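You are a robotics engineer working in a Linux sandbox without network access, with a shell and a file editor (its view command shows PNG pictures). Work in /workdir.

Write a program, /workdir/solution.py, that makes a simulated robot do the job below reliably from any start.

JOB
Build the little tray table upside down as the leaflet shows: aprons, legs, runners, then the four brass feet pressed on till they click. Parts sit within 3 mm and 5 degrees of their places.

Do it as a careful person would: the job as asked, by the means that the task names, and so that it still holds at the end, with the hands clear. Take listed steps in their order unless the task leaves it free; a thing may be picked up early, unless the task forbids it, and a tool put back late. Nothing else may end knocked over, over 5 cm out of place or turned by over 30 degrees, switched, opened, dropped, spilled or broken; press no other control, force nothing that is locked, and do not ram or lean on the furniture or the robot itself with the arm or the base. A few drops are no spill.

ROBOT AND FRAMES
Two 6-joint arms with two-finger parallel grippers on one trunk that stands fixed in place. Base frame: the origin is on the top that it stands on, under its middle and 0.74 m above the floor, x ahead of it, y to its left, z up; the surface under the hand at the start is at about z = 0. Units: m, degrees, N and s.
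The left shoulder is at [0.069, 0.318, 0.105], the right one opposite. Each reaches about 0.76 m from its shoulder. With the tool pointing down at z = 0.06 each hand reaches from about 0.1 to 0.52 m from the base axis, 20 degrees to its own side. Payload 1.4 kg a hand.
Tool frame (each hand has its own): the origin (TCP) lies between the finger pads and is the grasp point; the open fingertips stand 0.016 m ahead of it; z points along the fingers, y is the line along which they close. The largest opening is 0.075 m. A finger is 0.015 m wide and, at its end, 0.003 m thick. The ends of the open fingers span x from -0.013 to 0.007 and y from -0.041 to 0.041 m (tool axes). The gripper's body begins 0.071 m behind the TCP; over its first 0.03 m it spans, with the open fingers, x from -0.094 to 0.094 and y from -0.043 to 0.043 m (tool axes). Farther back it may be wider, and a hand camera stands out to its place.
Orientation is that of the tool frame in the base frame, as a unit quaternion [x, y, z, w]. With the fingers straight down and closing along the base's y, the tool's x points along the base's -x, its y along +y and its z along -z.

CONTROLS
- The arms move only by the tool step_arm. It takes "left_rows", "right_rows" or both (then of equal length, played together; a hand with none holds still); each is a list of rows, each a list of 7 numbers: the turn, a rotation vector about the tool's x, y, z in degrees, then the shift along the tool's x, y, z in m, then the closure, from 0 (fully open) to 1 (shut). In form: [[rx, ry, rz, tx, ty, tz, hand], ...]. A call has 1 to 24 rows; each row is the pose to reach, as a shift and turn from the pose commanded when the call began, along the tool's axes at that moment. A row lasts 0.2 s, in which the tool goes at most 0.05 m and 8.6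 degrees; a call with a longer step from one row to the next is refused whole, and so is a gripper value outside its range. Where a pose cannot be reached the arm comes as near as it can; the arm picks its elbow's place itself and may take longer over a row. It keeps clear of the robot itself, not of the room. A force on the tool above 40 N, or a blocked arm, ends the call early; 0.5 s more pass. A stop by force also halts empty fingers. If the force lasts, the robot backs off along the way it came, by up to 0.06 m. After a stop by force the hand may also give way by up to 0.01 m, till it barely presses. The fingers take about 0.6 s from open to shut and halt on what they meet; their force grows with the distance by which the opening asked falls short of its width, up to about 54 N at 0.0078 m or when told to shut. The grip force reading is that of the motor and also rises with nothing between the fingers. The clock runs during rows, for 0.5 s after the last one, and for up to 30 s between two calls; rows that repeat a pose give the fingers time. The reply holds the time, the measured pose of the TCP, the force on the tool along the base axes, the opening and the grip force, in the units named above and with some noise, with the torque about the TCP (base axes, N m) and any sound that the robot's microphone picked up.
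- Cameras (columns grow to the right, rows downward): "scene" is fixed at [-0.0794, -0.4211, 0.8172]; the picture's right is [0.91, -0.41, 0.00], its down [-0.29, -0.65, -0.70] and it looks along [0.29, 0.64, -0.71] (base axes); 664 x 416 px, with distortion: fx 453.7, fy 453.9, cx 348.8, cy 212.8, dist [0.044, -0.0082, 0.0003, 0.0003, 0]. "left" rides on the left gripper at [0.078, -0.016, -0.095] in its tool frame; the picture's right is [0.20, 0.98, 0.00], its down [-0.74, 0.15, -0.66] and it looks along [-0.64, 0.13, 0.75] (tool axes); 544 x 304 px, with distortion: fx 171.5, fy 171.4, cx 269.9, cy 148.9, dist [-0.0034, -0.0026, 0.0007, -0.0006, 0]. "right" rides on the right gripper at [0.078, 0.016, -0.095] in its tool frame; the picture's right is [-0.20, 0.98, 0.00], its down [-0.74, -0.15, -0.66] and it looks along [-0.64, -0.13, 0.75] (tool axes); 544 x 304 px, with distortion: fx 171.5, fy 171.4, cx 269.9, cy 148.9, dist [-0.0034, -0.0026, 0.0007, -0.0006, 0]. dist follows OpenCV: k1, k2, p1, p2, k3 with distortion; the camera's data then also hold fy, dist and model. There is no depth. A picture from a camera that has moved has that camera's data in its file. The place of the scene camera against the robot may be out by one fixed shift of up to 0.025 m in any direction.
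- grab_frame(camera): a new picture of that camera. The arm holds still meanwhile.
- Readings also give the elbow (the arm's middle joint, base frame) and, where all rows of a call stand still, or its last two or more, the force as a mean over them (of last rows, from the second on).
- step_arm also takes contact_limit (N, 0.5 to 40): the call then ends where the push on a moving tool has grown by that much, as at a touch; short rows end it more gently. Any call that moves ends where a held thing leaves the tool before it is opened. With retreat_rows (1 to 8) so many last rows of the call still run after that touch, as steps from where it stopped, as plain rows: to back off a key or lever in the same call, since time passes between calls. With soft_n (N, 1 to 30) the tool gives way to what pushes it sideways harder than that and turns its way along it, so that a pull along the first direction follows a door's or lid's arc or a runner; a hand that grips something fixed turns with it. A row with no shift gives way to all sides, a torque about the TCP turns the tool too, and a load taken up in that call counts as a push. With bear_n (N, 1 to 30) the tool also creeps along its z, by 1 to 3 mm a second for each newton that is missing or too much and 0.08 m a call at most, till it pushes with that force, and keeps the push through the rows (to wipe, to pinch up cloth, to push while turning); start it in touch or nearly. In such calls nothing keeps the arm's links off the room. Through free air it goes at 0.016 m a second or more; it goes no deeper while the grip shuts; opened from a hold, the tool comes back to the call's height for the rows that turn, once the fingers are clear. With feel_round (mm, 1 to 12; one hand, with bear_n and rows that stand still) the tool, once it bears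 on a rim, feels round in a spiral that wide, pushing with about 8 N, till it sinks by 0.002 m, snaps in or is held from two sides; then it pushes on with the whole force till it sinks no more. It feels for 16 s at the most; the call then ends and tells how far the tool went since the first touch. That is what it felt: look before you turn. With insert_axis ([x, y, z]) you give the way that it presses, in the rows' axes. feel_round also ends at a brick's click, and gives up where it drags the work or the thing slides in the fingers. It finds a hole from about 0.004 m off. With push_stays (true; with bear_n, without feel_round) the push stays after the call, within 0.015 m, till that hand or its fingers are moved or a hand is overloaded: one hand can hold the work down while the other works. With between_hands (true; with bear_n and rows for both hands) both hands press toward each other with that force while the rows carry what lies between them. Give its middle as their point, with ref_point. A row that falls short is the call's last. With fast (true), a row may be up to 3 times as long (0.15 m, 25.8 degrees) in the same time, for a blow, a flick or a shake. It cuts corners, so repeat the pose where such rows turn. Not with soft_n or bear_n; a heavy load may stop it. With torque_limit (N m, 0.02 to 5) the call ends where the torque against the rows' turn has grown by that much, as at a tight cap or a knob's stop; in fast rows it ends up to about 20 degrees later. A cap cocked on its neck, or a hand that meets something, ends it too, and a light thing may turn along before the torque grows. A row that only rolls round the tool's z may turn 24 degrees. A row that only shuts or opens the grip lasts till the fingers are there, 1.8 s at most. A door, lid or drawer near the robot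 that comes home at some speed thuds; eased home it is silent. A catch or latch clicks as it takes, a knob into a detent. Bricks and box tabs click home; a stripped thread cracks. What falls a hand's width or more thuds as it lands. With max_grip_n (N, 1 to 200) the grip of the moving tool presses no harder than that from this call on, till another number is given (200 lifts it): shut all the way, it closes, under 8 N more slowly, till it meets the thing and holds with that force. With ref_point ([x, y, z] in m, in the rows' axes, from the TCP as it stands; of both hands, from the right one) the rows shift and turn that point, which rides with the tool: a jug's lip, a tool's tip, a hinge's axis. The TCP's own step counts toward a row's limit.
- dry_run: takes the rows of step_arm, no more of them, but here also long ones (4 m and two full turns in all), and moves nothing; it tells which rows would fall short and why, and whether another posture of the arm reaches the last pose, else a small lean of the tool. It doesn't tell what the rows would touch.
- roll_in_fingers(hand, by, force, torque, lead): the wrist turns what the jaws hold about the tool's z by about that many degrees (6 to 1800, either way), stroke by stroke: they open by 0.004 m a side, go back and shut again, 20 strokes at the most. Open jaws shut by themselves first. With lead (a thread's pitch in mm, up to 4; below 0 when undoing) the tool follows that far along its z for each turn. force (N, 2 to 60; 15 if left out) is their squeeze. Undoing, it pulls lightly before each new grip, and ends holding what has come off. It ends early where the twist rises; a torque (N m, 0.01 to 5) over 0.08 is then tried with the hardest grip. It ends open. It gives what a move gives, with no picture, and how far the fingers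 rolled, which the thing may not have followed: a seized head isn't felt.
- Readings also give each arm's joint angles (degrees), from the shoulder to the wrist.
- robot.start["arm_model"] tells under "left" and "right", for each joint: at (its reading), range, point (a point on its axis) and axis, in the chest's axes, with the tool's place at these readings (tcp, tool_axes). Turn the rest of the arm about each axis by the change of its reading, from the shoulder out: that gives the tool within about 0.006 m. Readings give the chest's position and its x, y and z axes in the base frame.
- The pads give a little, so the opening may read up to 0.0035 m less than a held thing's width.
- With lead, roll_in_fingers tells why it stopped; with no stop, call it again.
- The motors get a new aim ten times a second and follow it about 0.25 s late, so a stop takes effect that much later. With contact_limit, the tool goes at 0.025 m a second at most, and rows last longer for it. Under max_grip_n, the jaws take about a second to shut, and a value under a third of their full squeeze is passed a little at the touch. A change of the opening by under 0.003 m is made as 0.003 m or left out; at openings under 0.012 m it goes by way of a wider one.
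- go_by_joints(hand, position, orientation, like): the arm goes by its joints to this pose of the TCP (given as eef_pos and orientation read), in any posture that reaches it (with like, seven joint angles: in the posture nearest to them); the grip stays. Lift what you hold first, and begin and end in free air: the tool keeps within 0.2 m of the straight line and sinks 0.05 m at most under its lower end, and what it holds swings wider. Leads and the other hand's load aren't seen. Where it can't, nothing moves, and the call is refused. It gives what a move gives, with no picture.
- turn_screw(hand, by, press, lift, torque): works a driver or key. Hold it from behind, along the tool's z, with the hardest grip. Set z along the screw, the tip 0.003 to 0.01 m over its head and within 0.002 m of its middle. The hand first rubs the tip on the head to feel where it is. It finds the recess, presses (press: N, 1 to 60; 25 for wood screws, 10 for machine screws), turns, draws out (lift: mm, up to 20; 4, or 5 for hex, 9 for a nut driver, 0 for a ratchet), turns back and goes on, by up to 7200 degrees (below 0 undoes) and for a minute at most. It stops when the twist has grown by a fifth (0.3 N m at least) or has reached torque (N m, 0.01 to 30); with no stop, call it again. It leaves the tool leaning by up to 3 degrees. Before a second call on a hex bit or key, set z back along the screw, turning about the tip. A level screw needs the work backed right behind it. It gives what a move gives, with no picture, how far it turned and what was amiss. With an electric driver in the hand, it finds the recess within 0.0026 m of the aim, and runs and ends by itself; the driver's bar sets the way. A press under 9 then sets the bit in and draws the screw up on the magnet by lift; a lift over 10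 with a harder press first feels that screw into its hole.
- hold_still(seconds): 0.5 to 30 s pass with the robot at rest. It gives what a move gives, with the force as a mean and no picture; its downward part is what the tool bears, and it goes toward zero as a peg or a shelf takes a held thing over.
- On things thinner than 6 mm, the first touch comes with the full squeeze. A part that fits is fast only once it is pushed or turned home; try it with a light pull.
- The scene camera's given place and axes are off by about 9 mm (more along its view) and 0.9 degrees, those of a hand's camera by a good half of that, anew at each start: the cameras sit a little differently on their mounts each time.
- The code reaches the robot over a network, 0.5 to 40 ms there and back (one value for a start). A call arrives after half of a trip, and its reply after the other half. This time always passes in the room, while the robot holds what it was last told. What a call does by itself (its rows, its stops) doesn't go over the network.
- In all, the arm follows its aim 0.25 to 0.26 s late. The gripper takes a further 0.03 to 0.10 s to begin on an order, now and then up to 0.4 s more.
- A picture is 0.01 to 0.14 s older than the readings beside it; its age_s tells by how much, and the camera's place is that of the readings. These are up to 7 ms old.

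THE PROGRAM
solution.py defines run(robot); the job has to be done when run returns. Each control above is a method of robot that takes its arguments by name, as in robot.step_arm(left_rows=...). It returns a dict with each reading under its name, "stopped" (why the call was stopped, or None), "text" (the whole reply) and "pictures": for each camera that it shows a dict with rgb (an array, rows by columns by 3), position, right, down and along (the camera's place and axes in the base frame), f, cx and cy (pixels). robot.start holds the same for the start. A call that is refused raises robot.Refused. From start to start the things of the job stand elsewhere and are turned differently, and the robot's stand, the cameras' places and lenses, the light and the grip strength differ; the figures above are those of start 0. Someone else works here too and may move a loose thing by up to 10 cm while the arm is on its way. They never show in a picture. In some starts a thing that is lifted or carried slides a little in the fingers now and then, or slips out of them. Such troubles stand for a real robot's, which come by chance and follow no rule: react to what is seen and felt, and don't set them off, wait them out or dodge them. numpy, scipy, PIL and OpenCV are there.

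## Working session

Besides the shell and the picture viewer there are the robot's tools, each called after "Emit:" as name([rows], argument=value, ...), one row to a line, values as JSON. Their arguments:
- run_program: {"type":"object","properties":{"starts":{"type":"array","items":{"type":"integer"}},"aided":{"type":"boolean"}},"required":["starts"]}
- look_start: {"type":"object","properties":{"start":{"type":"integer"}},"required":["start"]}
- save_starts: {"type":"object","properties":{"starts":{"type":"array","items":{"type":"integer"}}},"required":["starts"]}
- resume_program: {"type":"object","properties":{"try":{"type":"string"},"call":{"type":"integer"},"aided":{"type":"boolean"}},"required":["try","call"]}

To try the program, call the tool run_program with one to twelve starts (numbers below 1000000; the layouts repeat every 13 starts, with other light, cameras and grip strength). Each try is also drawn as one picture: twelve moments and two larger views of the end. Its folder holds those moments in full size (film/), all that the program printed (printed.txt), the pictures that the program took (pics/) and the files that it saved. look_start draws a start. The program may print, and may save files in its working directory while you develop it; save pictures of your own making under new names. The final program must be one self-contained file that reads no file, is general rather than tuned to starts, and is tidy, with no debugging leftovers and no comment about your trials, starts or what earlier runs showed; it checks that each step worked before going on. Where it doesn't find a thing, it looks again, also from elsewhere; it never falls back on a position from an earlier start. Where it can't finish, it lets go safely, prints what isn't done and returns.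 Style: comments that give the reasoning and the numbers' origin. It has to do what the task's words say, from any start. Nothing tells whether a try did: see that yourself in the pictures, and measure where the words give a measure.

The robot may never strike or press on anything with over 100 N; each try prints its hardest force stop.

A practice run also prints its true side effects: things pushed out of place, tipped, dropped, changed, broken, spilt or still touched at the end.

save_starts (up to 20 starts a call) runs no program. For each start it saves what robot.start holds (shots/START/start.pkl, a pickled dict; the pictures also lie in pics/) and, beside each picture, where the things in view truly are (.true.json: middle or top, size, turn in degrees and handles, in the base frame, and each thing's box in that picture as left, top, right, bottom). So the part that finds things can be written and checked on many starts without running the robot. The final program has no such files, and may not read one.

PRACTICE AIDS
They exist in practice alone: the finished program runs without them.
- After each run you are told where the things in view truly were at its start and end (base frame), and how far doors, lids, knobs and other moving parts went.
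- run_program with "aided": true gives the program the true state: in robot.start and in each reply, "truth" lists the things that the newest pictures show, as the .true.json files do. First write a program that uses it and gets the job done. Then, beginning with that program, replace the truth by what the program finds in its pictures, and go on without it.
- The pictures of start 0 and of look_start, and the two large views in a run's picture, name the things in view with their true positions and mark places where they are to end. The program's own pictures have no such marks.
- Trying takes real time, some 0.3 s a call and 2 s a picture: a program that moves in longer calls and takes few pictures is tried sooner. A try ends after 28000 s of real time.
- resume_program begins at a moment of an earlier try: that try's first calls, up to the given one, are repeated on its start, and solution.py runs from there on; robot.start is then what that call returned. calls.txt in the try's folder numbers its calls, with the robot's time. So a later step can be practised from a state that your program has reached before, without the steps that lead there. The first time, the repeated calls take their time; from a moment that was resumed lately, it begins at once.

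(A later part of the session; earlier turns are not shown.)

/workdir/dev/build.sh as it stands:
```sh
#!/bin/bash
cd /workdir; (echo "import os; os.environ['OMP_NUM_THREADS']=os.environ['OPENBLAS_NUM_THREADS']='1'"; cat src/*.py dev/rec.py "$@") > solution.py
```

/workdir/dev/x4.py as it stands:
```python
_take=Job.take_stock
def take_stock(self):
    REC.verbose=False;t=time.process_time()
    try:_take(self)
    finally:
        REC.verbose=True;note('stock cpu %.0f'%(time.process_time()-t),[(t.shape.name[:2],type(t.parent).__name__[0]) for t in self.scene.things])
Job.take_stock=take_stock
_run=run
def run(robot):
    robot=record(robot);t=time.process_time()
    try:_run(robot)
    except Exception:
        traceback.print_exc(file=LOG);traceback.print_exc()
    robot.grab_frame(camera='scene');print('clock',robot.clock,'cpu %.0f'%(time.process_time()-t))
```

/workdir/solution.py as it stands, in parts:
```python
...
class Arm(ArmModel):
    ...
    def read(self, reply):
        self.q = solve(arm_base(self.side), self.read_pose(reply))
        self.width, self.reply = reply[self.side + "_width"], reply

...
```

```bash
cd /workdir && bash dev/build.sh dev/x4.py && python -m pyflakes solution.py 2>&1 | head; python -c "import ast;ast.parse(open('solution.py').read())"; cat dev/L dev/LL; ls runs | tail -20; df -h /workdir | tail -1
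```

```text
python3.13: No module named pyflakes
#!/bin/bash
# L run [from to] : the log without fits
grep -v "^        fit\|^      pic\| slide " /workdir/runs/$1/log.txt | awk -v a=${2:-0} -v b=${3:-99999} '$1>=a && $1<=b' | cut -c1-${W:-150}
#!/bin/bash
awk -v a=${2:-0} -v b=${3:-99999} '/^ *[0-9]+ +[0-9]/{n=$1} n>=a && n<=b' /workdir/runs/$1/log.txt | cut -c1-${W:-150}
013_start13
013_start14
013_start15
013_start18
013_start19
013_start22
014_start13
014_start22
015_start26
015_start27
015_start28
015_start29
015_start30
015_start31
015_start32
015_start33
015_start34
015_start36
015_start37
015_start38
/dev/vda        252G  3.5G   78G   5% /
```

Emit:
run_program(starts=[40,41,44,45], aided=true)

```text
start 40: the program ran to its end; ended at 816 s after 466 calls; force stops 0; side effects: none; picture: runs/016_start40/film.png
truly, at the start (base frame, m): tray table top middle [0.297, 0.127, 0.009], turned -95.0 degrees; long apron middle [0.367, -0.171, 0.021], turned -93.0 degrees; short apron middle [0.277, -0.166, 0.021], turned -93.0 degrees; foot runner middle [0.268, 0.491, 0.011], turned -89.0 degrees; long apron middle [0.412, -0.174, 0.021], turned -93.0 degrees; short apron middle [0.322, -0.168, 0.021], turned -93.0 degrees; foot runner middle [0.196, -0.12, 0.019], turned 81.0 degrees; forked leg middle [0.375, 0.55, 0.064], turned -90.0 degrees; forked leg middle [0.375, 0.48, 0.064], turned -90.0 degrees; forked leg middle [0.375, 0.41, 0.064], turned -90.0 degrees; forked leg middle [0.375, 0.34, 0.064], turned -90.0 degrees; brass foot middle [0.301, 0.608, 0.007], turned 86.0 degrees; brass foot middle [0.165, 0.39, 0.007], turned -131.0 degrees; brass foot middle [0.34, 0.448, 0.012], turned -93.0 degrees; brass foot middle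 [0.452, 0.425, 0.007], turned -15.0 degrees; patchwork cloth middle [0.329, -0.433, 0.024], its own corners [[0.332, -0.445, 0.006], [0.3, -0.549, 0.006], [0.359, -0.396, 0.031], [0.298, -0.38, 0.014]], 15% lying open
truly, at the end (base frame, m): tray table top middle [0.296, 0.127, 0.009], turned -95.0 degrees; long apron middle [0.362, 0.122, 0.027], turned -95.0 degrees; short apron middle [0.287, 0.02, 0.027], turned 175.0 degrees; foot runner middle [0.29, 0.046, 0.113], turned 176.0 degrees; long apron middle [0.231, 0.133, 0.027], turned -95.0 degrees; short apron middle [0.305, 0.235, 0.027], turned -4.0 degrees; foot runner middle [0.303, 0.209, 0.113], turned 176.0 degrees; forked leg middle [0.356, 0.041, 0.07], turned 85.0 degrees; forked leg middle [0.224, 0.051, 0.07], turned 85.0 degrees; forked leg middle [0.237, 0.214, 0.07], turned -95.0 degrees; forked leg middle [0.369, 0.204, 0.07], turned 85.0 degrees; brass foot middle [0.237, 0.214, 0.126], turned -9.0 degrees; brass foot middle [0.356, 0.041, 0.126], turned -121.0 degrees; brass foot middle [0.224, 0.051, 0.126], turned -39.0 degrees; brass foot middle [0.369, 0.204, 0.126], turned -20.0 degrees; flat bamboo basket middle [0.305, -0.445, 0.018], turned -90.0 degrees
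The table is built.
clock 816.4 cpu 61

start 41: the program ran to its end; ended at 1354 s after 760 calls; force stops 0; side effects: none; picture: runs/016_start41/film.png
truly, at the start (base frame, m): tray table top middle [0.315, -0.204, 0.009], turned -12.0 degrees; long apron middle [0.36, -0.465, 0.021], turned -90.0 degrees; short apron middle [0.27, -0.465, 0.021], turned -90.0 degrees; foot runner middle [0.163, 0.016, 0.017], turned 54.0 degrees; long apron middle [0.405, -0.465, 0.021], turned -90.0 degrees; short apron middle [0.475, -0.461, 0.016], turned -89.0 degrees; foot runner middle [0.163, -0.474, 0.017], turned 157.0 degrees; forked leg middle [0.367, 0.251, 0.064], turned -90.0 degrees; forked leg middle [0.367, 0.181, 0.064], turned -90.0 degrees; forked leg middle [0.368, 0.111, 0.064], turned -90.0 degrees; forked leg middle [0.368, 0.041, 0.064], turned -90.0 degrees; brass foot middle [0.404, 0.245, 0.012], turned 163.0 degrees; brass foot middle [0.328, 0.093, 0.012], turned -5.0 degrees; brass foot middle [0.313, 0.19, 0.012], turned -62.0 degrees; brass foot middle [0.464, 0.066, 0.007], turned 39.0 degrees; apron tray middle [0.31, -0.465, 0.008], turned -90.0 degrees
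truly, at the end (base frame, m): tray table top middle [0.315, -0.204, 0.009], turned -12.0 degrees; long apron middle [0.328, -0.14, 0.027], turned -12.0 degrees; short apron middle [0.209, -0.182, 0.027], turned 78.0 degrees; foot runner middle [0.234, -0.188, 0.113], turned 78.0 degrees; long apron middle [0.302, -0.268, 0.027], turned -12.0 degrees; short apron middle [0.421, -0.226, 0.027], turned -102.0 degrees; foot runner middle [0.395, -0.22, 0.113], turned 78.0 degrees; forked leg middle [0.248, -0.124, 0.07], turned -12.0 degrees; forked leg middle [0.221, -0.252, 0.07], turned 169.0 degrees; forked leg middle [0.382, -0.285, 0.07], turned 168.0 degrees; forked leg middle [0.408, -0.156, 0.07], turned 169.0 degrees; brass foot middle [0.404, 0.245, 0.012], turned 163.0 degrees; brass foot middle [0.248, -0.124, 0.126], turned -16.0 degrees; brass foot middle [0.187, -0.044, 0.007], turned 131.0 degrees; brass foot middle [0.464, 0.066, 0.007], turned 39.0 degrees; apron tray middle [0.31, -0.465, 0.008], turned -90.0 degrees
Setback: the top isn't where it was
Setback: the top isn't where it was
Setback: the top isn't where it was
Setback: the top isn't where it was
Setback: the top isn't where it was
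Setback: the top isn't where it was
Setback: the top isn't where it was
Not fitted: 3 x foot
clock 1353.6 cpu 145

start 44: the program ran to its end; ended at 1918 s after 985 calls; force stops 0; side effects: none; picture: runs/016_start44/film.png
truly, at the start (base frame, m): tray table top middle [0.295, 0.13, 0.009], turned -90.0 degrees; long apron middle [0.36, -0.165, 0.021], turned -90.0 degrees; short apron middle [0.27, -0.165, 0.021], turned -90.0 degrees; foot runner middle [0.222, 0.423, 0.017], turned 3.0 degrees; long apron middle [0.405, -0.165, 0.021], turned -90.0 degrees; short apron middle [0.315, -0.165, 0.021], turned -90.0 degrees; foot runner middle [0.171, -0.036, 0.018], turned 170.0 degrees; forked leg middle [0.375, 0.55, 0.064], turned -90.0 degrees; forked leg middle [0.375, 0.48, 0.064], turned -90.0 degrees; forked leg middle [0.375, 0.41, 0.064], turned -90.0 degrees; forked leg middle [0.375, 0.34, 0.064], turned -90.0 degrees; brass foot middle [0.45, 0.531, 0.007], turned -78.0 degrees; brass foot middle [0.474, 0.447, 0.007], turned 92.0 degrees; brass foot middle [0.28, 0.363, 0.012], turned 137.0 degrees; brass foot middle [0.469, 0.374, 0.007], turned -176.0 degrees; patchwork cloth middle [0.329, -0.433, 0.024], its own corners [[0.332, -0.445, 0.006], [0.3, -0.549, 0.006], [0.359, -0.396, 0.031], [0.298, -0.38, 0.014]], 15% lying open
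truly, at the end (base frame, m): tray table top middle [0.295, 0.13, 0.009], turned -90.0 degrees; long apron middle [0.361, 0.13, 0.027], turned -90.0 degrees; short apron middle [0.295, 0.238, 0.027], turned 0.0 degrees; foot runner middle [0.295, 0.212, 0.113], turned 0.0 degrees; long apron middle [0.229, 0.13, 0.027], turned -90.0 degrees; short apron middle [0.295, 0.022, 0.027], turned 180.0 degrees; foot runner middle [0.296, 0.047, 0.113], turned 0.0 degrees; forked leg middle [0.361, 0.048, 0.07], turned 90.0 degrees; forked leg middle [0.229, 0.212, 0.07], turned 90.0 degrees; forked leg middle [0.23, 0.048, 0.07], turned -91.0 degrees; forked leg middle [0.361, 0.211, 0.07], turned 90.0 degrees; brass foot middle [0.23, 0.048, 0.126], turned -78.0 degrees; brass foot middle [0.361, 0.211, 0.126], turned 121.0 degrees; brass foot middle [0.361, 0.048, 0.126], turned -4.0 degrees; brass foot middle [0.229, 0.212, 0.126], turned 171.0 degrees; flat bamboo basket middle [0.305, -0.445, 0.018], turned -90.0 degrees
Setback: a runner isn't where it was
Setback: the left arm stopped short (stopped in row 13 (left hand): the held thing left the tool; the commanded pose is now the measured one)
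Setback: a foot isn't where it was
Setback: a foot won't go in
Setback: a foot won't go in
Setback: the left arm stopped short (stopped in row 10 (left hand): the held thing left the tool; the commanded pose is now the measured one)
The table is built.
clock 1918.1 cpu 232

start 45: the program ran to its end; ended at 1104 s after 533 calls; force stops 0; side effects: none; picture: runs/016_start45/film.png
truly, at the start (base frame, m): tray table top middle [0.26, -0.239, 0.009], turned -179.0 degrees; long apron middle [0.313, -0.526, 0.021], turned -88.0 degrees; foot runner middle [0.212, 0.095, 0.016], turned 64.0 degrees; long apron middle [0.358, -0.524, 0.021], turned -88.0 degrees; short apron middle [0.268, -0.528, 0.021], turned -88.0 degrees; foot runner middle [0.143, -0.517, 0.019], turned -68.0 degrees; forked leg middle [0.325, 0.2, 0.064], turned -90.0 degrees; forked leg middle [0.325, 0.13, 0.064], turned -90.0 degrees; forked leg middle [0.325, 0.06, 0.064], turned -90.0 degrees; forked leg middle [0.325, -0.01, 0.064], turned -90.0 degrees; brass foot middle [0.277, 0.215, 0.012], turned -69.0 degrees; brass foot middle [0.119, 0.126, 0.007], turned 20.0 degrees; brass foot middle [0.376, -0.017, 0.012], turned 50.0 degrees; brass foot middle [0.384, -0.098, 0.007], turned -165.0 degrees; tray table leaflet middle [0.554, -0.196, 0.133], turned -91.0 degrees; leg tray middle [0.26, 0.095, 0.012], turned -90.0 degrees
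truly, at the end (base frame, m): tray table top middle [0.26, -0.239, 0.009], turned -179.0 degrees; long apron middle [0.259, -0.172, 0.027], turned 1.0 degrees; short apron middle [0.198, -0.559, 0.016], turned -77.0 degrees; foot runner middle [0.212, 0.095, 0.016], turned 64.0 degrees; long apron middle [0.26, -0.305, 0.027], turned 1.0 degrees; short apron middle [0.368, -0.238, 0.027], turned 91.0 degrees; foot runner middle [0.143, -0.517, 0.019], turned -68.0 degrees; forked leg middle [0.325, 0.2, 0.064], turned -90.0 degrees; forked leg middle [0.325, 0.13, 0.064], turned -90.0 degrees; forked leg middle [0.325, 0.06, 0.064], turned -90.0 degrees; forked leg middle [0.325, -0.01, 0.064], turned -90.0 degrees; brass foot middle [0.277, 0.215, 0.012], turned -69.0 degrees; brass foot middle [0.119, 0.126, 0.007], turned 20.0 degrees; brass foot middle [0.376, -0.017, 0.012], turned 50.0 degrees; brass foot middle [0.384, -0.098, 0.007], turned -165.0 degrees; apron tray middle [0.264, -0.528, 0.008], turned -88.0 degrees
Setback: the right arm stopped short (stopped in row 5 (right hand): the held thing left the tool; the commanded pose is now the measured one)
Setback: no short apron is in sight
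Setback: no short apron is in sight
Setback: no short apron is in sight
Setback: no short apron is in sight
Setback: no short apron is in sight
Not fitted: 1 x short apron, 4 x leg, 2 x runner, 4 x foot
clock 1074.3 cpu 343
```

```bash
cd /workdir/dev && ./L 016_start41 | grep -n "MOVE\|SETBACK\|!!\|stock\|SLID" | cut -c1-200; echo; ./L 016_start45 | grep -n "MOVE\|SETBACK\|!!\|stock\|SLID" | cut -c1-200; echo;  ./L 016_start44 | grep -n "MOVE\|SETBACK\|!!\|stock\|SLID" | cut -c1-200
```

```text
20:  82  142.4 stock cpu 33 [('to', 'N'), ('le', 'N'), ('ba', 'N'), ('le', 'N'), ('ap', 'N'), ('ru', 'N'), ('ru', 'N'), ('lo', 'N'), ('sh', 'N'), ('lo', 
21:  82  142.4 MOVE long apron right  [ 357.84 -461.79    4.5 ] [  0. -66.  11.] True 1.43 [  7.85   0.   179.83 -43.39  -0.   -28.96] 16.0
27:  95  187.3 MOVE long apron right held [ 357.02 -461.35   40.69] [  0. -66.  11.] True 0.48 [  -8.02   -0.07 -179.78  -43.53   -0.18  -29.1 ] 16.0
36: 111  212.8 MOVE long apron right  [ 402.92 -461.6     3.95] [ 0. 66. 11.] True 1.8 [   7.85    0.   -179.83  -40.61   -0.    -28.96] 16.0
41: 122  228.9 MOVE long apron right held [ 401.85 -459.08   36.98] [ 0. 66. 11.] True 0.74 [   7.83    0.   -179.83  -40.46   -0.    -29.39] 16.0
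48: 134  247.2 MOVE short apron right  [ 473.99 -456.11   -0.74] [-108.    0.   11.] True 0.68 [  0.     5.     0.    -1.39   0.   -28.96] 16.0
54: 147  266.6 MOVE short apron right held [ 473.28 -455.78   34.66] [-108.    0.   11.] True 0.41 [  0.     4.9    0.    -1.62  -0.   -29.59] 16.0
61: 160  287.6 MOVE short apron right  [ 268.56 -462.04    4.66] [108.   0.  11.] True 3.76 [   7.85    0.   -179.83    1.39    0.    -28.96] 16.0
66: 171  303.8 MOVE short apron right held [ 266.97 -461.22   41.14] [108.   0.  11.] True 0.71 [   8.02    0.   -179.82    0.27   -0.    -29.25] 16.0
73: 184  324.9 MOVE leg left  [358.61 256.35   5.72] [ 82. -66.  11.] True 0.83 [  2.62  19.89 -14.85  -0.     0.   -73.5 ] 30.0
78: 196  346.8 MOVE leg left held [359.2  257.31  42.46] [ 82. -66.  11.] True 0.31 [  3.1   19.87 -14.91   0.41   0.05 -73.52] 30.0
86: 212  378.6 MOVE leg right  [361.45  46.16   5.32] [-82. -66.  11.] True 0.94 [  0.  -15.    0.   -0.    0.  -73.5] 30.0
91: 226  407.7 MOVE leg right held [362.01  47.74  44.38] [-82. -66.  11.] True 0.01 [  0.2  -14.83  -0.41   0.52   0.06 -73.97] 30.0
98: 239  431.2 MOVE leg right  [360.64 115.92   5.92] [-82.  66.  11.] True 2.14 [  3.27 -24.86  14.76  -0.     0.   -73.5 ] 30.0
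104: 252  452.9 MOVE leg right held [358.66 118.13  49.29] [-82.  66.  11.] True 0.01 [  3.5  -24.66  14.73   0.96   0.08 -71.95] 30.0
108: 260  471.1 SLID [ 0.19  0.7  -0.05 -1.54  0.39 -0.91] 0.48
112: 265  477.8 MOVE leg left  [359.81 185.93   5.55] [220. -40.   0.] False 2.74 [  0.   10.    0.   -0.    0.  -73.5] 30.0
117: 277  502.1 MOVE leg left held [359.08 185.66  43.08] [220. -40.   0.] False 2.66 [  0.11  10.09  -0.34   0.26   0.12 -73.77] 30.0
120: 285  523.5 MOVE leg right  [221.09 -39.78   0.65] [82. 66. 11.] True 0.53 [  0.    0.   15.   -0.    0.  -73.5] 30.0
125: 299  554.1 MOVE leg right held [220.11 -40.1   36.85] [82. 66. 11.] True 0.26 [ -0.21   0.08  14.7    0.88   0.14 -73.94] 30.0
132: 312  580.0 MOVE runner right  [ 163.2  -472.25    9.92] [-82.   0. 107.] True 0.7 [  15.69    0.   -179.32  -13.22   -0.    -18.8 ] 36.0
137: 323  598.2 MOVE runner right held [ 162.27 -471.21   50.04] [-82.   0. 107.] True 0.14 [-15.94  -0.   179.15 -13.51   0.15 -18.46] 36.0
138: 325  603.1 SETBACK the top isn't where it was
139: 367  661.5 MOVE runner right held [  71.76 -583.91  230.67] [-82.   0. 107.] True 0.14 [-15.97   0.02 179.17 -13.55   0.16 -18.51] 36.0
159: 450  817.6 stock cpu 36 [('to', 'N'), ('ru', 'T'), ('lo', 'T'), ('sh', 'T'), ('lo', 'T'), ('sh', 'T'), ('le', 'T'), ('le', 'T'), ('le', 'T'), ('le', 
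160: 450  817.6 MOVE runner left  [156.26  19.46  10.93] [ 82.   0. 107.] True 3.17 [ 46.59   0.   173.87 -24.    -0.   -18.86] 36.0
166: 464  866.6 MOVE runner left held [154.68  20.67  48.03] [ 82.   0. 107.] True 0.11 [ -46.21   -0.54 -173.21  -23.88    0.11  -18.44] 36.0
183: 480  894.9 MOVE foot right  [320.49  97.22   4.82] [ 82. -66. 119.] True 1.65 [ -7.85  -7.85 -89.75  -0.    -2.78 -19.3 ] 30.0
189: 496  928.6 MOVE foot right held [319.95  98.52  45.26] [ 82. -66. 119.] True 1.04 [ -7.87  -7.83 -89.96  -0.01  -2.12 -18.31] 30.0
200: 508  948.9  !! step_arm snap None
202: 511  952.0 MOVE foot right  [305.15 194.07   5.18] [-82. -66. 119.] True 3.15 [  38.96    0.   -175.73    6.76    0.    -19.54] 30.0
208: 526  976.0 MOVE foot right held [301.76 194.47  39.96] [-82. -66. 119.] True 1.09 [-38.9    0.02 175.69   6.5    0.   -20.05] 30.0
209: 530  986.7 SETBACK the top isn't where it was
210: 570 1041.5 MOVE foot right held [  71.81 -572.11  222.35] [-82. -66. 119.] True 1.11 [-38.89   0.02 175.7    6.49   0.   -20.01] 30.0
211: 572 1050.9 SETBACK the top isn't where it was
212: 614 1110.7 MOVE foot right held [  73.68 -572.94  223.42] [-82. -66. 119.] True 1.12 [-38.87   0.01 175.71   6.49   0.   -20.01] 30.0
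213: 616 1120.8 SETBACK the top isn't where it was
214: 658 1178.4 MOVE foot right held [  71.1  -572.2   223.46] [-82. -66. 119.] True 1.11 [-38.86   0.01 175.72   6.49   0.   -20.03] 30.0
215: 660 1188.5 SETBACK the top isn't where it was
216: 702 1247.8 MOVE foot right held [  73.66 -572.91  221.1 ] [-82. -66. 119.] True 1.12 [-38.84   0.01 175.73   6.49   0.   -20.02] 30.0
217: 704 1258.0 SETBACK the top isn't where it was
218: 746 1315.9 MOVE foot right held [  74.48 -571.57  222.18] [-82. -66. 119.] True 1.12 [-38.83   0.01 175.73   6.48   0.   -20.02] 30.0
219: 748 1325.8 SETBACK the top isn't where it was

20:  83  146.6 stock cpu 33 [('to', 'N'), ('le', 'N'), ('ba', 'N'), ('ap', 'N'), ('le', 'N'), ('ru', 'N'), ('ru', 'N'), ('lo', 'N'), ('lo', 'N'), ('sh', 
21:  83  146.6 MOVE long apron right  [ 302.68 -528.1     5.45] [ 0. 66. 11.] True 1.58 [   7.85    0.   -179.83  -40.61   -0.    -28.96] 16.0
27:  96  192.3 MOVE long apron right held [ 301.62 -526.84   40.27] [ 0. 66. 11.] True 0.54 [   7.74   -0.26 -179.78  -40.93    0.08  -29.87] 16.0
28:  98  196.6 SLID [-0.22  0.61  0.07 -0.97 -0.14  0.96] 0.61
36: 110  215.2 MOVE long apron right  [ 347.29 -526.3     4.85] [  0. -66.  11.] True 2.67 [  23.49    0.   -178.46  -37.86   -0.    -29.51] 16.0
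42: 123  235.9 MOVE long apron right held [ 347.94 -525.81   40.66] [  0. -66.  11.] True 1.2 [  23.55    0.   -178.45  -38.62   -0.    -30.2 ] 16.0
49: 135  254.8 MOVE short apron right  [ 257.48 -529.64    5.52] [108.   0.  11.] True 3.16 [   7.85    0.   -179.83    1.39    0.    -28.96] 16.0
55: 148  274.4 MOVE short apron right held [ 257.22 -529.79   41.27] [108.   0.  11.] True 0.44 [   7.64    0.25 -179.83    2.4    -0.08  -29.36] 16.0
62: 162  297.3 MOVE short apron right  [ 212.4  -532.04    5.13] [-108.    0.   11.] True 7.06 [  31.26    0.   -177.27    5.47    0.    -29.59] 16.0
67: 174  314.1 MOVE short apron right held [ 213.7  -532.85   40.7 ] [-108.    0.   11.] True 2.76 [  31.33    0.46 -177.23    5.22    0.05  -30.  ] 16.0
68: 175  315.9  !! step_arm None stopped in row 5 (right hand): the held thing left the tool; the commanded pose is now the measured one
69: 175  315.9 SETBACK the right arm stopped short (stopped in row 5 (right hand): the held thing left the tool; the commanded pose is now the measured o
84: 251  446.2 stock cpu 55 [('to', 'N'), ('lo', 'T'), ('lo', 'T'), ('sh', 'T'), ('le', 'N'), ('ba', 'N'), ('ap', 'N'), ('le', 'N'), ('ru', 'N'), ('ru', 
85: 251  446.2 SETBACK no short apron is in sight
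100: 321  605.3 stock cpu 59 [('to', 'N'), ('lo', 'T'), ('lo', 'T'), ('sh', 'T'), ('le', 'N'), ('ba', 'N'), ('ap', 'N'), ('le', 'N'), ('ru', 'N'), ('ru', 
101: 321  605.3 SETBACK no short apron is in sight
116: 391  759.0 stock cpu 63 [('to', 'N'), ('lo', 'T'), ('lo', 'T'), ('sh', 'T'), ('le', 'N'), ('ba', 'N'), ('ap', 'N'), ('le', 'N'), ('ru', 'N'), ('ru', 
117: 391  759.0 SETBACK no short apron is in sight
132: 461  918.6 stock cpu 63 [('to', 'N'), ('lo', 'T'), ('lo', 'T'), ('sh', 'T'), ('le', 'N'), ('ba', 'N'), ('ap', 'N'), ('le', 'N'), ('ru', 'N'), ('ru', 
133: 461  918.6 SETBACK no short apron is in sight
148: 532 1074.3 stock cpu 65 [('to', 'N'), ('lo', 'T'), ('lo', 'T'), ('sh', 'T'), ('le', 'N'), ('ba', 'N'), ('ap', 'N'), ('le', 'N'), ('ru', 'N'), ('ru', 
149: 532 1074.3 SETBACK no short apron is in sight

19:  83  145.9 stock cpu 34 [('to', 'N'), ('ba', 'N'), ('ap', 'N'), ('le', 'N'), ('ru', 'N'), ('ru', 'N'), ('lo', 'N'), ('lo', 'N'), ('sh', 'N'), ('sh', 
20:  83  145.9 MOVE long apron right  [ 388.76 -165.73    4.38] [ 0. 66. 11.] True 1.29 [  0.    -5.     0.    43.39   0.   -28.96] 16.0
25:  94  189.3 MOVE long apron right held [ 387.64 -165.96   40.45] [ 0. 66. 11.] True 0.56 [ -0.18  -5.17   0.06  43.6    0.05 -28.81] 16.0
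32: 106  208.3 MOVE long apron right  [ 343.67 -165.27    4.78] [  0. -66.  11.] True 1.66 [  0.   -15.     0.    46.14   0.   -29.51] 16.0
37: 117  224.8 MOVE long apron right held [ 339.89 -165.17   41.79] [  0. -66.  11.] True 0.43 [ -0.11 -15.    -0.21  46.24  -0.07 -29.68] 16.0
44: 129  243.7 MOVE short apron right  [ 298.64 -164.81    4.69] [-108.    0.   11.] True 3.33 [  0.    -5.     0.     1.39   0.   -28.96] 16.0
49: 140  259.7 MOVE short apron right held [ 297.42 -165.3    40.44] [-108.    0.   11.] True 0.47 [  0.19  -5.11  -0.05   1.58  -0.02 -29.22] 16.0
57: 154  282.3 MOVE short apron left  [ 253.25 -163.92    4.66] [108.   0.  11.] True 4.51 [ 31.26   0.   177.27  -5.47  -0.   -29.59] 16.0
62: 168  311.8 MOVE short apron left held [ 252.33 -164.84   47.13] [108.   0.  11.] True 0.91 [ -31.33    0.07 -177.24   -5.61    0.15  -28.66] 16.0
70: 183  336.1 MOVE leg left  [360.81 341.13   4.75] [ 82. -66.  11.] True 0.06 [   7.85    0.   -179.83   -0.      0.    -73.5 ] 30.0
75: 194  353.8 MOVE leg left held [358.96 340.65  42.85] [ 82. -66.  11.] True 0.04 [ -8.21  -0.07 179.51  -0.46  -0.08 -73.01] 30.0
84: 211  385.0 MOVE leg left  [361.12 411.36   4.5 ] [-82.  66.  11.] True 0.25 [  0.    0.  180.   -0.    0.  -73.5] 30.0
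89: 222  403.3 MOVE leg left held [360.71 409.54  41.86] [-82.  66.  11.] True 0.12 [ -0.14   0.04 179.56  -0.6    0.19 -73.73] 30.0
94: 232  427.6 SLID [ 0.     -0.2384 -0.0462  0.4687 -0.0027  0.5623] 0.46
98: 237  434.0 MOVE leg left  [361.91 481.8    4.25] [82. 66. 11.] True 0.32 [  0.    0.    0.   -0.    0.  -73.5] 30.0
103: 248  453.1 MOVE leg left held [360.81 480.64  40.36] [82. 66. 11.] True 0.14 [ -0.04  -0.08   0.33  -0.43  -0.03 -73.04] 30.0
111: 263  480.7 MOVE leg left  [362.78 551.27   4.79] [-82. -66.  11.] True 0.59 [  0.  -10.    0.   -0.    0.  -73.5] 30.0
117: 276  502.8 MOVE leg left held [361.57 550.14  43.33] [-82. -66.  11.] True 0.06 [ -0.36  -9.94   0.31   0.8   -0.05 -73.26] 30.0
125: 291  530.5 MOVE runner left  [208.96 424.63   9.  ] [ 82.   0. 107.] True 5.94 [  0.    -5.     0.   -33.61   0.   -18.46] 36.0
131: 305  555.1 MOVE runner left held [208.92 424.39  45.95] [ 82.   0. 107.] True 0.2 [  0.07  -5.02   0.13 -33.89  -0.47 -17.32] 36.0
148: 321  582.0 MOVE runner left  [155.36 -36.66  12.15] [-82.   0. 107.] True 18.87 [ 15.99   4.97   0.7   14.61   4.39 -21.34] 36.0
150: 323  585.5 SETBACK a runner isn't where it was
160: 395  715.2 stock cpu 35 [('to', 'N'), ('ru', 'T'), ('lo', 'T'), ('lo', 'T'), ('sh', 'T'), ('sh', 'T'), ('le', 'T'), ('le', 'T'), ('le', 'T'), ('le', 
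161: 395  715.2 MOVE runner left  [157.76 -19.68  -1.14] [-82.   0. 107.] True 7.91 [ 15.69   0.   179.32   7.22   0.   -18.8 ] 36.0
166: 407  764.9 MOVE runner left held [156.62 -19.76  36.62] [-82.   0. 107.] True 0.19 [ -15.42   -0.12 -179.24    6.73    0.4   -18.25] 36.0
177: 420  789.2 MOVE foot left  [266.03 364.18   4.37] [-82.  66. 119.] True 1.44 [  6.54   8.53 -74.8   -0.72   2.68 -19.3 ] 30.0
182: 431  809.1 MOVE foot left held [264.33 362.95  41.98] [-82.  66. 119.] True 1.14 [  6.55   8.45 -74.84  -0.83   2.51 -18.9 ] 30.0
183: 433  817.4  !! step_arm thud stopped in row 13 (left hand): the held thing left the tool; the commanded pose is now the measured one
184: 433  817.4 SETBACK the left arm stopped short (stopped in row 13 (left hand): the held thing left the tool; the commanded pose is now the measured on
193: 509  963.0 stock cpu 34 [('to', 'N'), ('ru', 'T'), ('lo', 'T'), ('lo', 'T'), ('sh', 'T'), ('sh', 'T'), ('le', 'T'), ('le', 'T'), ('le', 'T'), ('le', 
194: 509  963.0 MOVE foot left  [454.95 375.36  -1.13] [ 82.  66. 119.] True 3.95 [  0.   -10.     0.     2.78   0.   -19.3 ] 30.0
196: 512  992.4 SETBACK a foot isn't where it was
205: 583 1122.6 stock cpu 31 [('to', 'N'), ('ru', 'T'), ('lo', 'T'), ('lo', 'T'), ('sh', 'T'), ('sh', 'T'), ('le', 'T'), ('le', 'T'), ('le', 'T'), ('le', 
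206: 583 1122.6 MOVE foot left  [521.61 393.21  -1.4 ] [ 82.  66. 119.] True 4.36 [  1.31  -9.94  14.96   2.68   0.72 -19.3 ] 30.0
212: 596 1165.9 MOVE foot left held [523.19 392.67  41.42] [ 82.  66. 119.] True 0.98 [  1.28  -9.64  14.93   3.26   0.78 -18.52] 30.0
221: 607 1190.0  !! step_arm snap None
223: 610 1193.2 MOVE foot left  [437.9  531.28  -1.74] [-82.  66. 119.] True 6.11 [  0.    -5.     0.     1.39   0.   -18.96] 30.0
229: 623 1215.0 MOVE foot left held [438.97 532.14  40.42] [-82.  66. 119.] True 1.05 [  0.01  -4.87   0.14   1.59  -0.04 -19.75] 30.0
238: 634 1236.7  !! step_arm snap None
240: 637 1240.0 MOVE foot left  [256.76 158.66  18.16] [-82. -66. 119.] True 6.28 [ -3.27  24.86  14.76  -6.53  -1.75 -19.54] 30.0
245: 648 1260.0 MOVE foot left held [256.96 158.86  56.49] [-82. -66. 119.] True 1.73 [ -3.28  24.94  14.73  -7.29  -1.95 -19.29] 30.0
299: 703 1362.8 SETBACK a foot won't go in
300: 704 1364.7 MOVE foot left held [345.1   46.47 181.35] [120. -40.   0.] False 9.12 [ -3.29  24.97  14.77  -7.29  -1.95 -19.26] 30.0
309: 785 1531.5 stock cpu 24 [('to', 'N'), ('ru', 'T'), ('lo', 'T'), ('lo', 'T'), ('sh', 'T'), ('sh', 'T'), ('le', 'T'), ('le', 'T'), ('le', 'T'), ('le', 
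310: 785 1531.5 MOVE foot left  [459.85 447.89  -0.75] [140.   0.   0.] False 10.38 [  1.31  -4.89  29.98   1.21   0.7  -18.96] 30.0
315: 796 1568.8 MOVE foot left held [461.04 445.45  34.13] [ 82. -66. 119.] True 1.1 [  1.35  -4.9   30.26   1.33   0.71 -20.24] 30.0
324: 806 1587.8  !! step_arm snap None
326: 809 1591.2 MOVE foot left  [119.82 -40.68  -1.07] [-82. -66. 119.] True 5.05 [ 11.77 -11.77  89.44  -0.     4.14 -19.51] 30.0
331: 821 1614.5 MOVE foot left held [118.66 -40.1   37.84] [-82. -66. 119.] True 0.82 [ 11.72 -11.75  89.29  -0.04   4.76 -19.9 ] 30.0
387: 877 1717.2 SETBACK a foot won't go in
388: 879 1719.9 MOVE foot left held [345.24  49.56 179.34] [140.   0.   0.] False 8.13 [ 11.72 -11.75  89.28  -0.04   4.75 -19.91] 30.0
389: 881 1729.6  !! step_arm thud stopped in row 10 (left hand): the held thing left the tool; the commanded pose is now the measured one
390: 881 1729.6 SETBACK the left arm stopped short (stopped in row 10 (left hand): the held thing left the tool; the commanded pose is now the measured on
396: 955 1856.3 stock cpu 14 [('to', 'N'), ('ru', 'T'), ('lo', 'T'), ('lo', 'T'), ('sh', 'T'), ('sh', 'T'), ('le', 'T'), ('le', 'T'), ('le', 'T'), ('le', 
397: 955 1856.3 MOVE foot left  [149.29 -90.18  -0.51] [-82. -66. 119.] True 4.81 [ 15.69   0.   179.32  -2.78  -0.   -19.3 ] 30.0
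402: 967 1886.9 MOVE foot left held [149.78 -90.88  35.79] [-82. -66. 119.] True 2.11 [ -15.55   -0.05 -179.27   -3.28    0.14  -18.94] 30.0
411: 977 1906.0  !! step_arm snap None
```

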